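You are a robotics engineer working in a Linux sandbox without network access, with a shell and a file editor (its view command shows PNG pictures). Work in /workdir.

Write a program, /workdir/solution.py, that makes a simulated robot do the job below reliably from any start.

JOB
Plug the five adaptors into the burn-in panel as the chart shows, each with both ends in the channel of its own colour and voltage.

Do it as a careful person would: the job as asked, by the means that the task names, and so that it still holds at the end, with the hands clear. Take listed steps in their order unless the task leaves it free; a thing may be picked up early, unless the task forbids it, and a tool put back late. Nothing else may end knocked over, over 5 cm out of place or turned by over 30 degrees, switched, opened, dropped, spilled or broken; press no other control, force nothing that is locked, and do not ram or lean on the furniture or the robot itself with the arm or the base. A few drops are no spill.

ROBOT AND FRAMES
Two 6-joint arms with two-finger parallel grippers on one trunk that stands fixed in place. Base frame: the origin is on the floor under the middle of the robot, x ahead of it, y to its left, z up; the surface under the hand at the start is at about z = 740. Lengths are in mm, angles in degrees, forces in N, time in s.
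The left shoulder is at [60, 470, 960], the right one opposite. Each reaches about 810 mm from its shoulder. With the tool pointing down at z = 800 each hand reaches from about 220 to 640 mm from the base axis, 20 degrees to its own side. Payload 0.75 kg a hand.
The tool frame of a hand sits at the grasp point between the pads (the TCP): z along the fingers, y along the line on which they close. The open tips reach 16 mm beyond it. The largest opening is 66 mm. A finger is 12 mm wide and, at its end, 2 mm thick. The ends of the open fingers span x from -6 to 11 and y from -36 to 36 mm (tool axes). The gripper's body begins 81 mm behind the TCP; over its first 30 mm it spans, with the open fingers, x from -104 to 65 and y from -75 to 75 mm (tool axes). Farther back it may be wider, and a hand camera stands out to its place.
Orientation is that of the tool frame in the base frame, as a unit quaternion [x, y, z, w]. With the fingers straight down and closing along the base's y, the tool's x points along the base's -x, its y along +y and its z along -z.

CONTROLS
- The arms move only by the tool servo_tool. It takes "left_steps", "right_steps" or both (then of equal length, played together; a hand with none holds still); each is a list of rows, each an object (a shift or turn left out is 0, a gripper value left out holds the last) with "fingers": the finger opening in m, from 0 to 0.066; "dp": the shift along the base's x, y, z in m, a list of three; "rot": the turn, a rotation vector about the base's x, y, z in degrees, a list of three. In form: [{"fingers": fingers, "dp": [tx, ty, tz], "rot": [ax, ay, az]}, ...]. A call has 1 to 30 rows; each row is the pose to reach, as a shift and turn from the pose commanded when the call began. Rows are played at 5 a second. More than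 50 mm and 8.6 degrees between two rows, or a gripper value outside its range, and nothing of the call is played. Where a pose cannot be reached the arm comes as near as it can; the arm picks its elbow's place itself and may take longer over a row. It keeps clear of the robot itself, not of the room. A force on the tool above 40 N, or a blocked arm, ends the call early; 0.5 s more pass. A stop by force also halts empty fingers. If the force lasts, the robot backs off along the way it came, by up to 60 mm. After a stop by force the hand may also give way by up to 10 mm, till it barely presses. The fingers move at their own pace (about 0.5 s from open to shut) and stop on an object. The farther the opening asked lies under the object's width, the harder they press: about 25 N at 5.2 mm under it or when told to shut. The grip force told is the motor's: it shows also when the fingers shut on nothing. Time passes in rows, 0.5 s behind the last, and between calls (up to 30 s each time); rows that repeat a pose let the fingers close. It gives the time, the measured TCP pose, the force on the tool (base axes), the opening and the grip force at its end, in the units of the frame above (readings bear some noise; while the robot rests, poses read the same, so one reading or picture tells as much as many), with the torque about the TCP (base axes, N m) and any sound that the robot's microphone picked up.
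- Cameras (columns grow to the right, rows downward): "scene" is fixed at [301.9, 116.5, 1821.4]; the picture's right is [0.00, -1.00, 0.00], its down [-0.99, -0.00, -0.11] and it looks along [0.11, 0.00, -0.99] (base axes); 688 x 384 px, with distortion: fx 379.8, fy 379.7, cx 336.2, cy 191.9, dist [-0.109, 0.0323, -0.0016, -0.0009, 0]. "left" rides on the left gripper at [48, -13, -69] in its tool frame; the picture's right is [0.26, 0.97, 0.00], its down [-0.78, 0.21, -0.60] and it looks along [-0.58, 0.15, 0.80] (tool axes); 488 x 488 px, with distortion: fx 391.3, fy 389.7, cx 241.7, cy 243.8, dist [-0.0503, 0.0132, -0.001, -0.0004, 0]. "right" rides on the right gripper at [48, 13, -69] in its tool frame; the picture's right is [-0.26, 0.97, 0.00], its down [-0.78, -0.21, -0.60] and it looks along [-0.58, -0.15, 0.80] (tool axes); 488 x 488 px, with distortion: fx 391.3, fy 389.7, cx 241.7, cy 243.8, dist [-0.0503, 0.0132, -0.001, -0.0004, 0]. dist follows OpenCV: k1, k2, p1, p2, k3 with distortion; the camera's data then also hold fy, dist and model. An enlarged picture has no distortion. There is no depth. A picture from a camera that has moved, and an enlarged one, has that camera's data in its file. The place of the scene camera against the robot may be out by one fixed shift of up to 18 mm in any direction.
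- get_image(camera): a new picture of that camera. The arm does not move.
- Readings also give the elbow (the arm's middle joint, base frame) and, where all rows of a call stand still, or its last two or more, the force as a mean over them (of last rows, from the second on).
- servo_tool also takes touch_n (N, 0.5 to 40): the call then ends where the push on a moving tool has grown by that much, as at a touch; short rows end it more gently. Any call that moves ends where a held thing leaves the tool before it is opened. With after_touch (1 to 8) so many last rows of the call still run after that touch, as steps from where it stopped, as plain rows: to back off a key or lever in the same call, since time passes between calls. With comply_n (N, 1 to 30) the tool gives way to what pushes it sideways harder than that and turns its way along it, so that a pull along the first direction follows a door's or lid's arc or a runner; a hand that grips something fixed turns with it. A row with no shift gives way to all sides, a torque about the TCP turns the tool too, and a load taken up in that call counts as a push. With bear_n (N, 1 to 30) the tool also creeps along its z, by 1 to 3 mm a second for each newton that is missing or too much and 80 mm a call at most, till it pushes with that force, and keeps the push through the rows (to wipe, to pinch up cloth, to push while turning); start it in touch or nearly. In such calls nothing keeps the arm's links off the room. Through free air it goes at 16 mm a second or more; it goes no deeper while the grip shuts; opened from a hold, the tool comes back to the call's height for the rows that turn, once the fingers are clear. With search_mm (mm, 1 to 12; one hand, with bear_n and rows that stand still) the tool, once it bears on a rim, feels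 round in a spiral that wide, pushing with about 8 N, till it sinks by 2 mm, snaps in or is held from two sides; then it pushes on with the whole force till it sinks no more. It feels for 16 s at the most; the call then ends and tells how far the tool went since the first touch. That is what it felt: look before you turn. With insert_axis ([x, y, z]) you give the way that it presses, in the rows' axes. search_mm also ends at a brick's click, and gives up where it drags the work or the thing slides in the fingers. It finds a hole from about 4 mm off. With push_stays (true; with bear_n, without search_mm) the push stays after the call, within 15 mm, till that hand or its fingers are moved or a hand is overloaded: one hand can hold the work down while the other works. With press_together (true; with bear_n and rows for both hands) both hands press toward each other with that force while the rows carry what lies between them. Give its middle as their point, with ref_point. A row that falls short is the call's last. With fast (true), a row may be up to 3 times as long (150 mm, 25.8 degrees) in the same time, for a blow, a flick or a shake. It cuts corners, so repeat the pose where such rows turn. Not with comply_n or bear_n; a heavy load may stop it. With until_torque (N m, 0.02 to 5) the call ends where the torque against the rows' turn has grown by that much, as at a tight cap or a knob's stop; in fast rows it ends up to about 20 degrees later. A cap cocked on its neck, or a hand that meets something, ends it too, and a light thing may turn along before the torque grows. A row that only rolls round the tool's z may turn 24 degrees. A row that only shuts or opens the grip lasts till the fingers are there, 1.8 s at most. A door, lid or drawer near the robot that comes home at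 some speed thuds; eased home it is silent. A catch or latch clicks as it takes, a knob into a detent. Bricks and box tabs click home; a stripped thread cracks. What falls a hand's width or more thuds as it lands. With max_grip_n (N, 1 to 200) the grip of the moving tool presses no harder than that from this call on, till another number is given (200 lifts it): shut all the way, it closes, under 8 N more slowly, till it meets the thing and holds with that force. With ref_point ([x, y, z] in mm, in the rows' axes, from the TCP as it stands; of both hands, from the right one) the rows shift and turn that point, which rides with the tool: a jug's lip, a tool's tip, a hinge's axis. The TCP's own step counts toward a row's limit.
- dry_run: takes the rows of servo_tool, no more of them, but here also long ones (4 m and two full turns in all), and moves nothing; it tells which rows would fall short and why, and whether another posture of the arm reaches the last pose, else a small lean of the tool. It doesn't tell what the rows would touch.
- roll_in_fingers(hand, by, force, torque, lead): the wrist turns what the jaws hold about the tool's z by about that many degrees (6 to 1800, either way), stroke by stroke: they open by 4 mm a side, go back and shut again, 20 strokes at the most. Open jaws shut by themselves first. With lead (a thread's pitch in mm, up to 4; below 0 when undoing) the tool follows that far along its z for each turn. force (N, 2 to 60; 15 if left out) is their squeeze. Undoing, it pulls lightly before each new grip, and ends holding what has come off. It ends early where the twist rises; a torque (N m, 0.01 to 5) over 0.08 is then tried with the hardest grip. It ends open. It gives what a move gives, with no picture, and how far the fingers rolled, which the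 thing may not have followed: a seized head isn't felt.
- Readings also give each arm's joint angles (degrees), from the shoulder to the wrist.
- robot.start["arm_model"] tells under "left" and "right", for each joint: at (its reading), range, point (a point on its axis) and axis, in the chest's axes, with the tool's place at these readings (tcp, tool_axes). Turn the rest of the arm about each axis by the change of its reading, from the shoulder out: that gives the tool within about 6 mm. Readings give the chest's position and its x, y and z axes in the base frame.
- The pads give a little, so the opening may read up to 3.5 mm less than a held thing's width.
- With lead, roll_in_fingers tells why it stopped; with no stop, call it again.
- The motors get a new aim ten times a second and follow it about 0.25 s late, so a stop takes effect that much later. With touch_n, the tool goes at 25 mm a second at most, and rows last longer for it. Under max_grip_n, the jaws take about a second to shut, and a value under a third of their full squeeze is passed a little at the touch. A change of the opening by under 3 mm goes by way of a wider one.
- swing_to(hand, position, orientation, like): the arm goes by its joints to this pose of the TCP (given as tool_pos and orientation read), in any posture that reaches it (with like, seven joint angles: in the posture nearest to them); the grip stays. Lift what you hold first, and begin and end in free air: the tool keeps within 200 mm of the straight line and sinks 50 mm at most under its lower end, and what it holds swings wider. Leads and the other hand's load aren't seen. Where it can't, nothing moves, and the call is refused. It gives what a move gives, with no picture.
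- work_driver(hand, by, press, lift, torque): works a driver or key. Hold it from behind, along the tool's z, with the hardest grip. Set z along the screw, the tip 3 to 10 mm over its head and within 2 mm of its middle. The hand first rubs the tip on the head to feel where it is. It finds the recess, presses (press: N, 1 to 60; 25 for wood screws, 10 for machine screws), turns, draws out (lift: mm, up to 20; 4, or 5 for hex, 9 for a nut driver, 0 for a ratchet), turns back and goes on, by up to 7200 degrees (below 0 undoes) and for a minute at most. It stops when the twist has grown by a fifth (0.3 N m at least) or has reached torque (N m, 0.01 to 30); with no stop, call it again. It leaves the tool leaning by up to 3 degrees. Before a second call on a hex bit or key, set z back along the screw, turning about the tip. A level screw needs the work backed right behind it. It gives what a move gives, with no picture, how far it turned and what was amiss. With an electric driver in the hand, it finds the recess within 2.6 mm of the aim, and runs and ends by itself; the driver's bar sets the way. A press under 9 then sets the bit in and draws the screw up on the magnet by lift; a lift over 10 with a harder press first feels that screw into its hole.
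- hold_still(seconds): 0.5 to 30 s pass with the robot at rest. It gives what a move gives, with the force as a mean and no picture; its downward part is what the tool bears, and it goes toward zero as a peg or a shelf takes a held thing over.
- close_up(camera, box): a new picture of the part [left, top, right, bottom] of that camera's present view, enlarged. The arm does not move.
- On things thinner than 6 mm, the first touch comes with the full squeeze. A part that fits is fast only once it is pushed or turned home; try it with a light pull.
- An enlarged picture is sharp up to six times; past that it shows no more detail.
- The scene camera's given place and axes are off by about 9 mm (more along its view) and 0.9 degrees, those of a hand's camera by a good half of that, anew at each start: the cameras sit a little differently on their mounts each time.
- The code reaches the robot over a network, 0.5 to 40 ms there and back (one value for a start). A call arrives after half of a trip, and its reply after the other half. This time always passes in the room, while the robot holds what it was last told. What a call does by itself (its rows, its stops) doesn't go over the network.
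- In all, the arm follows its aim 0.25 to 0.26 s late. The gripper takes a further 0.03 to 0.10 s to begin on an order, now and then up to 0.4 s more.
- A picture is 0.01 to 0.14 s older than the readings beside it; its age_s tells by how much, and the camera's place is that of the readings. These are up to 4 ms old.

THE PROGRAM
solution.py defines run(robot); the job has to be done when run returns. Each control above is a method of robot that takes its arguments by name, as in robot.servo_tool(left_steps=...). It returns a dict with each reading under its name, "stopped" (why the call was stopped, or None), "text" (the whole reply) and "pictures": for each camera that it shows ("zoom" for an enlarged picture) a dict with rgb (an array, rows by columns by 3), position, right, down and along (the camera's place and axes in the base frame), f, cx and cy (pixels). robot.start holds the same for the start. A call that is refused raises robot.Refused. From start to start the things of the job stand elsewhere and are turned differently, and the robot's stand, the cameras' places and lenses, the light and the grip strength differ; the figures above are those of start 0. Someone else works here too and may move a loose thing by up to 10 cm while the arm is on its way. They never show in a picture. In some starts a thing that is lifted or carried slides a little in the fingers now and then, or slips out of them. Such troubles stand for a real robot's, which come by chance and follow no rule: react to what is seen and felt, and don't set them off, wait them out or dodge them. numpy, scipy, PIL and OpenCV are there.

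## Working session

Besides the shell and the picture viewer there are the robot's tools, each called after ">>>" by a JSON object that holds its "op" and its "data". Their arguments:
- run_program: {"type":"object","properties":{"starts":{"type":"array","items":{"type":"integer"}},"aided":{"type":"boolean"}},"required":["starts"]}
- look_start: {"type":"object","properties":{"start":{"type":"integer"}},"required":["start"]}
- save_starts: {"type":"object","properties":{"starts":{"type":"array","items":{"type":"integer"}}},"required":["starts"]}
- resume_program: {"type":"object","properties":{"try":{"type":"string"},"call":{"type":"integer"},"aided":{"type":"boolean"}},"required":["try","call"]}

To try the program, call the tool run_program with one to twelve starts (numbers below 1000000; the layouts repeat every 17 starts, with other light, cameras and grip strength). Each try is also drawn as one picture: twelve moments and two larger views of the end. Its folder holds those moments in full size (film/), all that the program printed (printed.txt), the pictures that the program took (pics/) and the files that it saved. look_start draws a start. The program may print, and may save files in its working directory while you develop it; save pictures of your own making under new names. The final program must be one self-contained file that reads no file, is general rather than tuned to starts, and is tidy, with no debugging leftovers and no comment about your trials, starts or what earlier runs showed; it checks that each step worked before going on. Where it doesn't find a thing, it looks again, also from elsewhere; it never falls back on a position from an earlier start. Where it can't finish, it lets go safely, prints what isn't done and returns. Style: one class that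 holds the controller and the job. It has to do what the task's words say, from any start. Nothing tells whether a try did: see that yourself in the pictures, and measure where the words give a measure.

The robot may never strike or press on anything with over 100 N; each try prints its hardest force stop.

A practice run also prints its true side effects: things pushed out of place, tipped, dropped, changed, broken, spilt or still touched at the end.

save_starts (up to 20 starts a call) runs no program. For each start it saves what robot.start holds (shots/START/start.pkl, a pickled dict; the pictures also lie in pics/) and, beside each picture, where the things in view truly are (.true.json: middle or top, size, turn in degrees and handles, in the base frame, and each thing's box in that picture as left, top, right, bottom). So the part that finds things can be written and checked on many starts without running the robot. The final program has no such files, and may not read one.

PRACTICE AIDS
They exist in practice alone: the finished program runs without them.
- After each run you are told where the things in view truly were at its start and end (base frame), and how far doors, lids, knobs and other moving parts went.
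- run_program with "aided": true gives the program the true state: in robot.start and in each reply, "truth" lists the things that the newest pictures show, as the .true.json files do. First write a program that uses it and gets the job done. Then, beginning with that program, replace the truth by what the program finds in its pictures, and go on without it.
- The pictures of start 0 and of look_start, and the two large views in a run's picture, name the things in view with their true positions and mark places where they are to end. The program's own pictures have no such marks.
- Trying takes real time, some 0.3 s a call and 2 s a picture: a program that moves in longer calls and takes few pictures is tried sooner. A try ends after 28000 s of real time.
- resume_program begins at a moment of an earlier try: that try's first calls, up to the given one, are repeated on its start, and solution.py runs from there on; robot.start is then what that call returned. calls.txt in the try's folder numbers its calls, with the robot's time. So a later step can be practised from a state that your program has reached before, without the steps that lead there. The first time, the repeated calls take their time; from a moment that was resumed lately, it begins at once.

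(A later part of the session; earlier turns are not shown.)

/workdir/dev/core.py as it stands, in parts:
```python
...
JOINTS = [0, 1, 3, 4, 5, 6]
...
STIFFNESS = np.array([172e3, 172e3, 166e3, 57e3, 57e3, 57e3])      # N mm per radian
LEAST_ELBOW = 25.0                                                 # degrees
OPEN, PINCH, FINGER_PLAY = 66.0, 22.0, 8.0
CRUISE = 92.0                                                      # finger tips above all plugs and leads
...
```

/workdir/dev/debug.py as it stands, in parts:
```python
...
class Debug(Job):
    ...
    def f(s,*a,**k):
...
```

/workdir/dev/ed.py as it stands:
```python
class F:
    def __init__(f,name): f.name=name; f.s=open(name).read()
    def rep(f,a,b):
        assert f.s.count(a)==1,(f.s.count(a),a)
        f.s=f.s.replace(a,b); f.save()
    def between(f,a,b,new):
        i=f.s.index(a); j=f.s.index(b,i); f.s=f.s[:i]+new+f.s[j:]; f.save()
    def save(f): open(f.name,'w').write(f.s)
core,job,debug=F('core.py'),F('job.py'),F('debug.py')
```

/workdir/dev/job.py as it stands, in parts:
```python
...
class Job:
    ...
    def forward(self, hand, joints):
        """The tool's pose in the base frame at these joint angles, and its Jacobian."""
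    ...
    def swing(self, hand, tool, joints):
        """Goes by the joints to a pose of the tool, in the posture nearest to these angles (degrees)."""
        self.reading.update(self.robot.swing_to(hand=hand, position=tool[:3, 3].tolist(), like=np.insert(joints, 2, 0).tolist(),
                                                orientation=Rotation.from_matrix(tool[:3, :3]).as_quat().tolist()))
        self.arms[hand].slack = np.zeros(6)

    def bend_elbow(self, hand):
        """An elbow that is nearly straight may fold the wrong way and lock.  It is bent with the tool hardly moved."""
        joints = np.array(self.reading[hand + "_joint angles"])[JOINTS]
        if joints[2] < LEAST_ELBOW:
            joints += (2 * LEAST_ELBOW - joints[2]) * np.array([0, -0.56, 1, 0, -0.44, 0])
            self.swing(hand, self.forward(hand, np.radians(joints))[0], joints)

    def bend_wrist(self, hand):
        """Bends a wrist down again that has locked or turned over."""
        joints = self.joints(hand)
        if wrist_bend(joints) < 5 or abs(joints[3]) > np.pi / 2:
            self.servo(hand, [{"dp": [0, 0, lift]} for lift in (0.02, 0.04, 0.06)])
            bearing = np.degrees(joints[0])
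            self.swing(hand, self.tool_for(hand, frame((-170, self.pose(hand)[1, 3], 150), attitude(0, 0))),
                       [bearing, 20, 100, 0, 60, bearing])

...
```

>>> {"op": "run_program", "data": {"starts": [1010]}}

```text
start 1010: the program ran to its end; ended at 10 s after 6 calls; force stops 0; side effects: none; picture: runs/033_start1010/film.png
truly, at the start (base frame, mm): adaptor lead middle [302.0, 184.0, 743.0]; mains adaptor middle [411.0, 258.0, 752.0], turned -66.0 degrees; barrel plug middle [441.0, 214.0, 746.0], turned -71.0 degrees; adaptor lead middle [307.0, 356.0, 743.0]; mains adaptor middle [441.0, 371.0, 752.0], turned -96.0 degrees; barrel plug middle [439.0, 319.0, 746.0], turned -96.0 degrees; adaptor lead middle [312.0, 64.0, 743.0]; mains adaptor middle [441.0, 21.0, 752.0], turned -119.0 degrees; barrel plug middle [418.0, -25.0, 746.0], turned -120.0 degrees; adaptor lead middle [320.0, -77.0, 743.0]; mains adaptor middle [449.0, -115.0, 752.0], turned -118.0 degrees; barrel plug middle [428.0, -162.0, 746.0], turned -118.0 degrees; adaptor lead middle [336.0, 97.0, 744.0]; mains adaptor middle [457.0, 157.0, 752.0], turned -76.0 degrees; barrel plug middle [474.0, 108.0, 746.0], turned -76.0 degrees; bus bar middle [358.0, -375.0, 755.0], turned -90.0 degrees
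truly, at the end (base frame, mm): adaptor lead middle [302.0, 184.0, 743.0]; mains adaptor middle [411.0, 258.0, 752.0], turned -66.0 degrees; barrel plug middle [441.0, 214.0, 746.0], turned -71.0 degrees; adaptor lead middle [307.0, 356.0, 743.0]; mains adaptor middle [441.0, 371.0, 752.0], turned -96.0 degrees; barrel plug middle [439.0, 319.0, 746.0], turned -96.0 degrees; adaptor lead middle [312.0, 64.0, 743.0]; mains adaptor middle [441.0, 21.0, 752.0], turned -119.0 degrees; barrel plug middle [418.0, -25.0, 746.0], turned -120.0 degrees; adaptor lead middle [320.0, -77.0, 743.0]; mains adaptor middle [449.0, -115.0, 752.0], turned -118.0 degrees; barrel plug middle [428.0, -162.0, 746.0], turned -118.0 degrees; adaptor lead middle [336.0, 97.0, 744.0]; mains adaptor middle [457.0, 157.0, 752.0], turned -76.0 degrees; barrel plug middle [474.0, 108.0, 746.0], turned -76.0 degrees; bus bar middle [358.0, -375.0, 755.0], turned -90.0 degrees
swung 4.4 [57.4, 59.6, 0.0, 0.8, 0.2, 123.9, 57.0] [347.5, -19.1, 1009.4] None 
[ 57.4  32.   50.    0.2 102.3  57. ] [ 324.4  -55.4 1024.9]
swung 50 5.1 [57.4, 59.6, 0.0, 1.3, 0.1, 126.7, 57.0] [342.5, -28.1, 1008.7] None 
[57.4 23.9 65.   0.1 98.7 57. ] [ 301.9  -91.1 1017.5]
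swung 65 6.1 [57.4, 59.5, 0.0, 1.3, 0.1, 126.7, 57.0] [342.4, -28.1, 1008.8] None 
[57.4 15.4 80.   0.1 92.1 57. ] [ 280.5 -124.7 1006.8]
swung 80 7.1 [57.4, 59.6, 0.0, 1.2, 0.1, 126.8, 57.0] [342.4, -28.1, 1008.6] None 
[57.4  7.1 95.   0.1 85.5 57. ] [ 255.2 -164.1  989.5]
swung 95 8.1 [57.4, 60.1, 0.0, 1.2, 0.1, 126.8, 57.0] [342.4, -27.6, 1004.6] None 
long 9.7 [52.4, 60.8, 0.0, 1.4, -0.9, 126.8, 52.0] [382.4, -55.5, 996.5] stopped in row 3 (right hand): the arm was blocked; the commanded pose is now the measured one so far: 1
stopped in row 3 (right hand): the arm was blocked; the commanded pose is now the measured one
```

```bash
cd /workdir/dev; cat > x_elbow.py <<'EOF'


def EXPERIMENT(j):
    el=lambda: j.reading['right_joint angles'][3]
    def go(ds,**k):
        j.reading.update(j.robot.servo_tool(right_steps=[{'dp':(way*d/1000).tolist()} for d in ds],**k))
        return '%.1f%s%s'%(el(),'S' if j.reading['stopped'] else '','R' if 'out of reach' in j.reading['text'] else '')
    P=j.arms['right'].points; way=(P[4]-P[1])/norm(P[4]-P[1])
    print('in',go([-3,-6]))
    for out in ([4,8],[5,10,15],[30],[45],[20,40,60]):
        r=[]
        for k in range(5):
            r.append(go(out)+'>'+go([-3,-6]))
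        print(out,*r)
    for out in ([20,-6],[45,-4],[20,40,-6]):
        print(out,*[go(out) for k in range(5)])
    print(j.reading['right_joint angles'],j.reading['right_tool_pos'])
EOF
cat core.py job.py debug.py x_elbow.py > ../solution.py
```

```text
(no output)
```

>>> {"op": "run_program", "data": {"starts": [1010]}}

```text
start 1010: the program ran to its end; ended at 56 s after 66 calls; force stops 0; side effects: none; picture: runs/034_start1010/film.png
truly, at the start (base frame, mm): adaptor lead middle [302.0, 184.0, 743.0]; mains adaptor middle [411.0, 258.0, 752.0], turned -66.0 degrees; barrel plug middle [441.0, 214.0, 746.0], turned -71.0 degrees; adaptor lead middle [307.0, 356.0, 743.0]; mains adaptor middle [441.0, 371.0, 752.0], turned -96.0 degrees; barrel plug middle [439.0, 319.0, 746.0], turned -96.0 degrees; adaptor lead middle [312.0, 64.0, 743.0]; mains adaptor middle [441.0, 21.0, 752.0], turned -119.0 degrees; barrel plug middle [418.0, -25.0, 746.0], turned -120.0 degrees; adaptor lead middle [320.0, -77.0, 743.0]; mains adaptor middle [449.0, -115.0, 752.0], turned -118.0 degrees; barrel plug middle [428.0, -162.0, 746.0], turned -118.0 degrees; adaptor lead middle [336.0, 97.0, 744.0]; mains adaptor middle [457.0, 157.0, 752.0], turned -76.0 degrees; barrel plug middle [474.0, 108.0, 746.0], turned -76.0 degrees; bus bar middle [358.0, -375.0, 755.0], turned -90.0 degrees
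truly, at the end (base frame, mm): adaptor lead middle [302.0, 184.0, 743.0]; mains adaptor middle [411.0, 258.0, 752.0], turned -66.0 degrees; barrel plug middle [441.0, 214.0, 746.0], turned -71.0 degrees; adaptor lead middle [307.0, 356.0, 743.0]; mains adaptor middle [441.0, 371.0, 752.0], turned -96.0 degrees; barrel plug middle [439.0, 319.0, 746.0], turned -96.0 degrees; adaptor lead middle [312.0, 64.0, 743.0]; mains adaptor middle [441.0, 21.0, 752.0], turned -119.0 degrees; barrel plug middle [418.0, -25.0, 746.0], turned -120.0 degrees; adaptor lead middle [320.0, -77.0, 743.0]; mains adaptor middle [449.0, -115.0, 752.0], turned -118.0 degrees; barrel plug middle [428.0, -162.0, 746.0], turned -118.0 degrees; adaptor lead middle [336.0, 97.0, 744.0]; mains adaptor middle [457.0, 157.0, 752.0], turned -76.0 degrees; barrel plug middle [474.0, 108.0, 746.0], turned -76.0 degrees; bus bar middle [358.0, -375.0, 755.0], turned -90.0 degrees
in 1.0
[4, 8] 6.2>2.5 7.1>2.5 8.0R>2.4 10.6>1.2 10.2>1.7
[5, 10, 15] 7.9R>2.4 9.1R>2.2 8.0R>2.5 10.8R>1.3 10.4R>1.9
[30] 10.0R>2.1 8.5R>2.5 9.7R>2.1 7.5R>2.5 7.2R>2.5
[45] 5.3R>2.5 7.9R>2.5 9.0R>2.1 7.8R>2.5 8.8R>2.3
[20, 40, 60] 8.7R>2.2 8.1R>2.5 8.2R>2.3 9.1R>2.2 10.6R>1.8
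[20, -6] 5.0R 5.4R 5.4R 5.4R 5.5R
[45, -4] 5.5R 7.4R 7.4R 7.4R 7.4R
[20, 40, -6] 9.5R 11.2R 11.3R 10.4R 10.4R
[57.4, 54.5, 0.0, 10.4, 0.1, 116.6, 56.9] [353.2, -10.1, 1013.2]
```

```bash
cd /workdir/dev; cat > x_elbow.py <<'EOF'


def EXPERIMENT(j):
    rng=np.random.default_rng(1)
    Q=lambda: np.array(j.reading['right_joint angles'])[JOINTS]
    def to(e,bearing=None):
        q=Q(); q=np.array([q[0] if bearing is None else bearing,53-0.56*(e-11),e,0,119-0.44*(e-11),q[0] if bearing is None else bearing])
        t=j.reading['time']
        try: j.swing('right',j.forward('right',np.radians(q))[0],q)
        except j.robot.Refused as r: return 'REF '+str(r)[:60]
        return '%.1f(%.1fs%s)'%(Q()[2],j.reading['time']-t,'S' if j.reading['stopped'] else '')
    out=open('swings.txt','w')
    for k in range(90):
        if Q()[2]<11.2:
            a=rng.choice([3,5,7,9,11]); to(a); e0=Q()[2]; e=rng.choice([14,18,22,30,50,80]); b=rng.choice([40,57])
            print('up',e0,Q()[0],'->',e,b,to(e,b),file=out)
        else:
            a=rng.choice([12,14,18,25,40]); to(a); e0=Q()[2]; e=rng.choice([3,5,8]); b=rng.choice([40,57])
            print('down',e0,Q()[0],'->',e,b,to(e,b),file=out)
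    out.close()
EOF
cat core.py job.py debug.py x_elbow.py > ../solution.py
```

```text
(no output)
```

>>> {"op": "run_program", "data": {"starts": [1010]}}

```text
start 1010: the program ran to its end; ended at 162 s after 180 calls; force stops 0; side effects: none; picture: runs/035_start1010/film.png
truly, at the start (base frame, mm): adaptor lead middle [302.0, 184.0, 743.0]; mains adaptor middle [411.0, 258.0, 752.0], turned -66.0 degrees; barrel plug middle [441.0, 214.0, 746.0], turned -71.0 degrees; adaptor lead middle [307.0, 356.0, 743.0]; mains adaptor middle [441.0, 371.0, 752.0], turned -96.0 degrees; barrel plug middle [439.0, 319.0, 746.0], turned -96.0 degrees; adaptor lead middle [312.0, 64.0, 743.0]; mains adaptor middle [441.0, 21.0, 752.0], turned -119.0 degrees; barrel plug middle [418.0, -25.0, 746.0], turned -120.0 degrees; adaptor lead middle [320.0, -77.0, 743.0]; mains adaptor middle [449.0, -115.0, 752.0], turned -118.0 degrees; barrel plug middle [428.0, -162.0, 746.0], turned -118.0 degrees; adaptor lead middle [336.0, 97.0, 744.0]; mains adaptor middle [457.0, 157.0, 752.0], turned -76.0 degrees; barrel plug middle [474.0, 108.0, 746.0], turned -76.0 degrees; bus bar middle [358.0, -375.0, 755.0], turned -90.0 degrees
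truly, at the end (base frame, mm): adaptor lead middle [302.0, 184.0, 743.0]; mains adaptor middle [411.0, 258.0, 752.0], turned -66.0 degrees; barrel plug middle [441.0, 214.0, 746.0], turned -71.0 degrees; adaptor lead middle [307.0, 356.0, 743.0]; mains adaptor middle [441.0, 371.0, 752.0], turned -96.0 degrees; barrel plug middle [439.0, 319.0, 746.0], turned -96.0 degrees; adaptor lead middle [312.0, 64.0, 743.0]; mains adaptor middle [441.0, 21.0, 752.0], turned -119.0 degrees; barrel plug middle [418.0, -25.0, 746.0], turned -120.0 degrees; adaptor lead middle [320.0, -77.0, 743.0]; mains adaptor middle [449.0, -115.0, 752.0], turned -118.0 degrees; barrel plug middle [428.0, -162.0, 746.0], turned -118.0 degrees; adaptor lead middle [336.0, 97.0, 744.0]; mains adaptor middle [457.0, 157.0, 752.0], turned -76.0 degrees; barrel plug middle [474.0, 108.0, 746.0], turned -76.0 degrees; bus bar middle [358.0, -375.0, 755.0], turned -90.0 degrees
```

```bash
cd /workdir/runs; cat 035_start1010/swings.txt | paste - - - | cut -c1-150
```

```text
up 12.9 57.4 -> 30 57 30.7(1.0s)	down 39.8 57.2 -> 3 40 19.6(1.1s)	down 39.3 39.8 -> 8 40 16.5(1.2s)
down 16.0 39.8 -> 8 40 17.1(0.7s)	down 16.2 39.8 -> 8 40 14.8(0.7s)	down 17.5 39.8 -> 5 57 18.3(1.1s)
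down 16.1 57.1 -> 3 57 19.4(0.9s)	down 25.2 57.1 -> 8 57 18.3(0.9s)	down 39.6 57.1 -> 3 40 22.0(1.1s)
down 24.9 39.6 -> 3 40 21.0(0.8s)	down 16.3 39.7 -> 5 57 17.2(1.1s)	down 15.6 57.3 -> 5 40 19.8(1.1s)
down 39.7 39.8 -> 3 57 21.4(1.1s)	down 16.5 57.2 -> 3 57 18.5(0.8s)	down 16.2 57.2 -> 3 40 19.3(1.1s)
down 17.4 39.9 -> 3 57 20.8(1.1s)	down 25.2 57.3 -> 8 40 16.3(1.0s)	down 24.7 39.8 -> 3 57 21.0(1.1s)
down 40.0 57.1 -> 3 57 22.9(1.1s)	down 19.3 57.1 -> 3 57 19.9(0.8s)	down 20.3 57.1 -> 5 40 17.9(1.1s)
down 17.4 39.9 -> 5 57 17.0(1.0s)	down 16.8 57.1 -> 8 40 17.3(1.0s)	down 24.3 39.8 -> 8 57 16.4(1.0s)
down 16.5 57.2 -> 3 57 19.1(0.8s)	down 17.4 57.2 -> 8 40 17.2(1.1s)	down 18.2 39.9 -> 3 40 21.1(0.8s)
down 25.4 39.9 -> 8 57 15.7(1.0s)	down 16.2 57.1 -> 5 57 18.8(0.8s)	down 17.5 57.1 -> 5 57 16.9(0.8s)
down 19.4 57.1 -> 5 57 19.3(0.7s)	down 19.1 57.1 -> 8 57 17.6(0.8s)	down 16.9 57.1 -> 3 57 19.1(0.9s)
down 39.6 57.1 -> 3 57 21.5(1.1s)	down 25.4 57.1 -> 8 57 16.4(0.9s)	down 16.6 57.1 -> 5 57 17.3(0.8s)
down 15.5 57.1 -> 3 40 21.2(1.0s)	down 18.9 39.7 -> 3 57 19.2(1.1s)	down 24.0 57.3 -> 8 57 16.8(0.9s)
down 39.6 57.3 -> 3 40 21.3(1.1s)	down 25.0 39.7 -> 3 57 20.0(1.0s)	down 15.7 57.2 -> 8 57 16.2(0.8s)
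down 16.6 57.2 -> 8 40 17.6(1.0s)	down 39.4 39.8 -> 8 40 18.3(1.2s)	down 19.3 39.8 -> 3 57 19.3(1.0s)
down 23.9 57.2 -> 8 57 15.1(0.9s)	down 39.1 57.3 -> 8 57 16.0(1.2s)	down 14.9 57.2 -> 3 40 21.7(1.1s)
down 17.6 39.9 -> 8 57 16.6(1.0s)	down 20.0 57.2 -> 5 57 19.6(0.7s)	down 39.6 57.2 -> 3 40 22.8(1.1s)
down 24.9 39.9 -> 5 57 16.3(1.0s)	down 38.9 57.3 -> 8 40 16.8(1.2s)	down 39.2 39.8 -> 3 57 22.3(1.1s)
down 17.9 57.1 -> 3 57 19.8(0.8s)	down 25.2 57.1 -> 8 40 19.5(1.0s)	down 39.7 39.8 -> 8 40 19.1(1.2s)
down 17.9 39.8 -> 8 57 13.7(1.1s)	down 17.3 57.1 -> 3 40 21.7(1.1s)	down 19.4 40.0 -> 8 40 17.5(0.7s)
down 17.5 40.0 -> 8 57 16.8(1.0s)	down 14.7 57.1 -> 5 40 18.3(1.1s)	down 19.0 39.9 -> 3 57 19.7(1.1s)
down 14.6 57.2 -> 5 40 20.1(1.0s)	down 25.1 39.9 -> 3 40 21.0(0.9s)	down 24.8 39.9 -> 8 40 17.3(0.9s)
down 17.9 39.9 -> 8 57 16.7(1.0s)	down 25.1 57.1 -> 3 40 23.0(1.1s)	down 39.8 39.8 -> 8 40 18.6(1.2s)
down 25.3 39.8 -> 3 57 21.7(1.0s)	down 17.3 57.2 -> 5 57 17.9(0.8s)	down 19.4 57.2 -> 8 40 16.9(1.0s)
down 25.4 39.8 -> 8 40 19.2(0.9s)	down 17.2 39.8 -> 3 40 19.9(0.8s)	down 17.1 39.8 -> 3 57 20.0(1.1s)
down 14.5 57.2 -> 8 57 14.3(0.7s)	down 12.9 57.2 -> 8 57 15.7(0.8s)	down 15.3 57.2 -> 3 40 18.2(1.1s)
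down 14.7 39.8 -> 5 40 17.8(0.8s)	down 24.9 39.8 -> 5 40 19.5(0.8s)	down 16.5 39.8 -> 5 40 17.5(0.8s)
down 39.5 39.9 -> 8 57 16.6(1.2s)	down 18.5 57.1 -> 5 40 19.8(1.0s)	down 19.9 39.9 -> 5 40 19.0(0.7s)
down 17.6 39.9 -> 3 40 19.3(0.8s)	down 18.2 39.9 -> 5 40 17.6(0.8s)	down 17.7 39.9 -> 3 57 19.8(1.1s)
down 17.6 57.2 -> 8 57 17.5(0.7s)	down 16.4 57.2 -> 8 57 16.7(0.8s)	down 24.8 57.2 -> 3 57 21.8(0.8s)
```

```bash
cd /workdir/dev; cat > x_elbow.py <<'EOF'


def EXPERIMENT(j):
    rng=np.random.default_rng(2)
    Q=lambda: np.array(j.reading['right_joint angles'])[JOINTS]
    def to(e,pitch=0,up=0):
        q=np.array([57,53-0.5*(e-11)-up,e,0,117-0.5*(e-11)+pitch+up,57])
        j.swing('right',j.forward('right',np.radians(q))[0],q)
        return '%.1f%s'%(Q()[2],'S' if j.reading['stopped'] else '')
    out=open('swings.txt','w')
    j.reading.update(j.robot.servo_tool(right_steps=[{'dp':[-.003,-.005,-.002]}]*2)); print(Q()[2],file=out)
    for k in range(40):
        if Q()[2]<11.2:
            p,u=[(0,0),(6,0),(0,3),(0,-3),(-6,0)][k%5]
            print('UP',p,u,to(11.2,-p,-u),to(11.2,p,u),to(20,p,u),file=out)
        else:
            p,u=[(0,0),(6,0),(0,3),(0,-3),(-6,0)][k%5]
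            print('down',p,u,to(11.2,-p,-u),to(11.2,p,u),to(5,p,u),file=out)
    out.close()
EOF
cat core.py job.py debug.py x_elbow.py > ../solution.py
```

```text
(no output)
```

>>> {"op": "run_program", "data": {"starts": [1010]}}

```text
start 1010: the program ran to its end; ended at 101 s after 121 calls; force stops 0; side effects: none; picture: runs/036_start1010/film.png
truly, at the start (base frame, mm): adaptor lead middle [302.0, 184.0, 743.0]; mains adaptor middle [411.0, 258.0, 752.0], turned -66.0 degrees; barrel plug middle [441.0, 214.0, 746.0], turned -71.0 degrees; adaptor lead middle [307.0, 356.0, 743.0]; mains adaptor middle [441.0, 371.0, 752.0], turned -96.0 degrees; barrel plug middle [439.0, 319.0, 746.0], turned -96.0 degrees; adaptor lead middle [312.0, 64.0, 743.0]; mains adaptor middle [441.0, 21.0, 752.0], turned -119.0 degrees; barrel plug middle [418.0, -25.0, 746.0], turned -120.0 degrees; adaptor lead middle [320.0, -77.0, 743.0]; mains adaptor middle [449.0, -115.0, 752.0], turned -118.0 degrees; barrel plug middle [428.0, -162.0, 746.0], turned -118.0 degrees; adaptor lead middle [336.0, 97.0, 744.0]; mains adaptor middle [457.0, 157.0, 752.0], turned -76.0 degrees; barrel plug middle [474.0, 108.0, 746.0], turned -76.0 degrees; bus bar middle [358.0, -375.0, 755.0], turned -90.0 degrees
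truly, at the end (base frame, mm): adaptor lead middle [302.0, 184.0, 743.0]; mains adaptor middle [411.0, 258.0, 752.0], turned -66.0 degrees; barrel plug middle [441.0, 214.0, 746.0], turned -71.0 degrees; adaptor lead middle [307.0, 356.0, 743.0]; mains adaptor middle [441.0, 371.0, 752.0], turned -96.0 degrees; barrel plug middle [439.0, 319.0, 746.0], turned -96.0 degrees; adaptor lead middle [312.0, 64.0, 743.0]; mains adaptor middle [441.0, 21.0, 752.0], turned -119.0 degrees; barrel plug middle [418.0, -25.0, 746.0], turned -120.0 degrees; adaptor lead middle [320.0, -77.0, 743.0]; mains adaptor middle [449.0, -115.0, 752.0], turned -118.0 degrees; barrel plug middle [428.0, -162.0, 746.0], turned -118.0 degrees; adaptor lead middle [336.0, 97.0, 744.0]; mains adaptor middle [457.0, 157.0, 752.0], turned -76.0 degrees; barrel plug middle [474.0, 108.0, 746.0], turned -76.0 degrees; bus bar middle [358.0, -375.0, 755.0], turned -90.0 degrees
```

```bash
cd /workdir/runs; cat 036_start1010/swings.txt | paste - - - - | cut -c1-150
```

```text
0.9	UP 0 0 8.4 8.6 4.0	UP 6 0 10.6 15.6 20.4	down 0 3 16.4 14.5 15.7
down 0 -3 13.9 13.3 13.3	down -6 0 16.2 10.1 9.1	UP 0 0 12.7 13.2 20.4	down 6 0 16.8 17.8 18.2
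down 0 3 13.1 12.3 12.5	down 0 -3 12.5 14.8 14.1	down -6 0 13.7 16.7 18.7	down 0 0 17.7 17.7 17.8
down 6 0 13.5 16.1 19.0	down 0 3 16.9 15.9 18.6	down 0 -3 16.7 16.7 17.9	down -6 0 17.0 13.9 14.0
down 0 0 16.5 13.6 14.4	down 6 0 17.4 16.7 17.3	down 0 3 14.0 11.8 13.6	down 0 -3 12.4 13.6 14.9
down -6 0 16.6 11.6 13.3	down 0 0 15.3 15.0 16.9	down 6 0 14.3 17.1 18.6	down 0 3 16.0 11.3 11.3
down 0 -3 13.8 15.1 17.6	down -6 0 16.3 13.9 14.7	down 0 0 16.3 16.3 17.4	down 6 0 17.5 14.5 16.5
down 0 3 14.9 15.9 18.5	down 0 -3 16.8 14.1 16.5	down -6 0 15.0 10.8 10.1	UP 0 0 13.0 13.4 20.5
down 6 0 14.7 17.7 18.7	down 0 3 16.1 16.7 18.7	down 0 -3 18.8 16.6 18.9	down -6 0 16.9 17.0 16.4
down 0 0 17.1 16.7 17.5	down 6 0 17.1 16.9 17.4	down 0 3 13.3 12.2 14.4	down 0 -3 16.7 14.7 14.7
down -6 0 17.5 13.7 16.9			
```

```bash
cd /workdir/dev; cat > e7.py <<'EOF'
from ed import *
job.between('''    def bend_elbow(self, hand):''','''    def bend_wrist(''','''    def bend_elbow(self, hand):
        """Bends an elbow that is nearly straight.  If it folds the wrong way, a nod of the tool at full stretch takes it across."""
        for elbow, nod in 3 * ((2 * LEAST_ELBOW, 0), (STRAIGHT_ELBOW, -14), (STRAIGHT_ELBOW, 14)) + ((2 * LEAST_ELBOW, 0),):
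            joints = np.array(self.reading[hand + "_joint angles"])[JOINTS]
            if joints[2] > LEAST_ELBOW:
                break
            joints += (elbow - joints[2]) * np.array([0, -0.56, 1, 0, -0.44, 0]) + [0, 0, 0, 0, nod, 0]
            self.swing(hand, self.forward(hand, np.radians(joints))[0], joints)

''')
core.rep('''LEAST_ELBOW = 25.0                                                 # degrees
''','''STRAIGHT_ELBOW, LEAST_ELBOW = 11.2, 25.0                           # the elbow's readings, in degrees
''')
EOF
python e7.py; cp core.py core_v9.py; cp job.py job_v9.py; cat core.py job.py debug.py > ../solution.py && python lint.py
```

```text
undefined {'EXPERIMENT'}
no attr set()
unused {'_', 'npic'}
```

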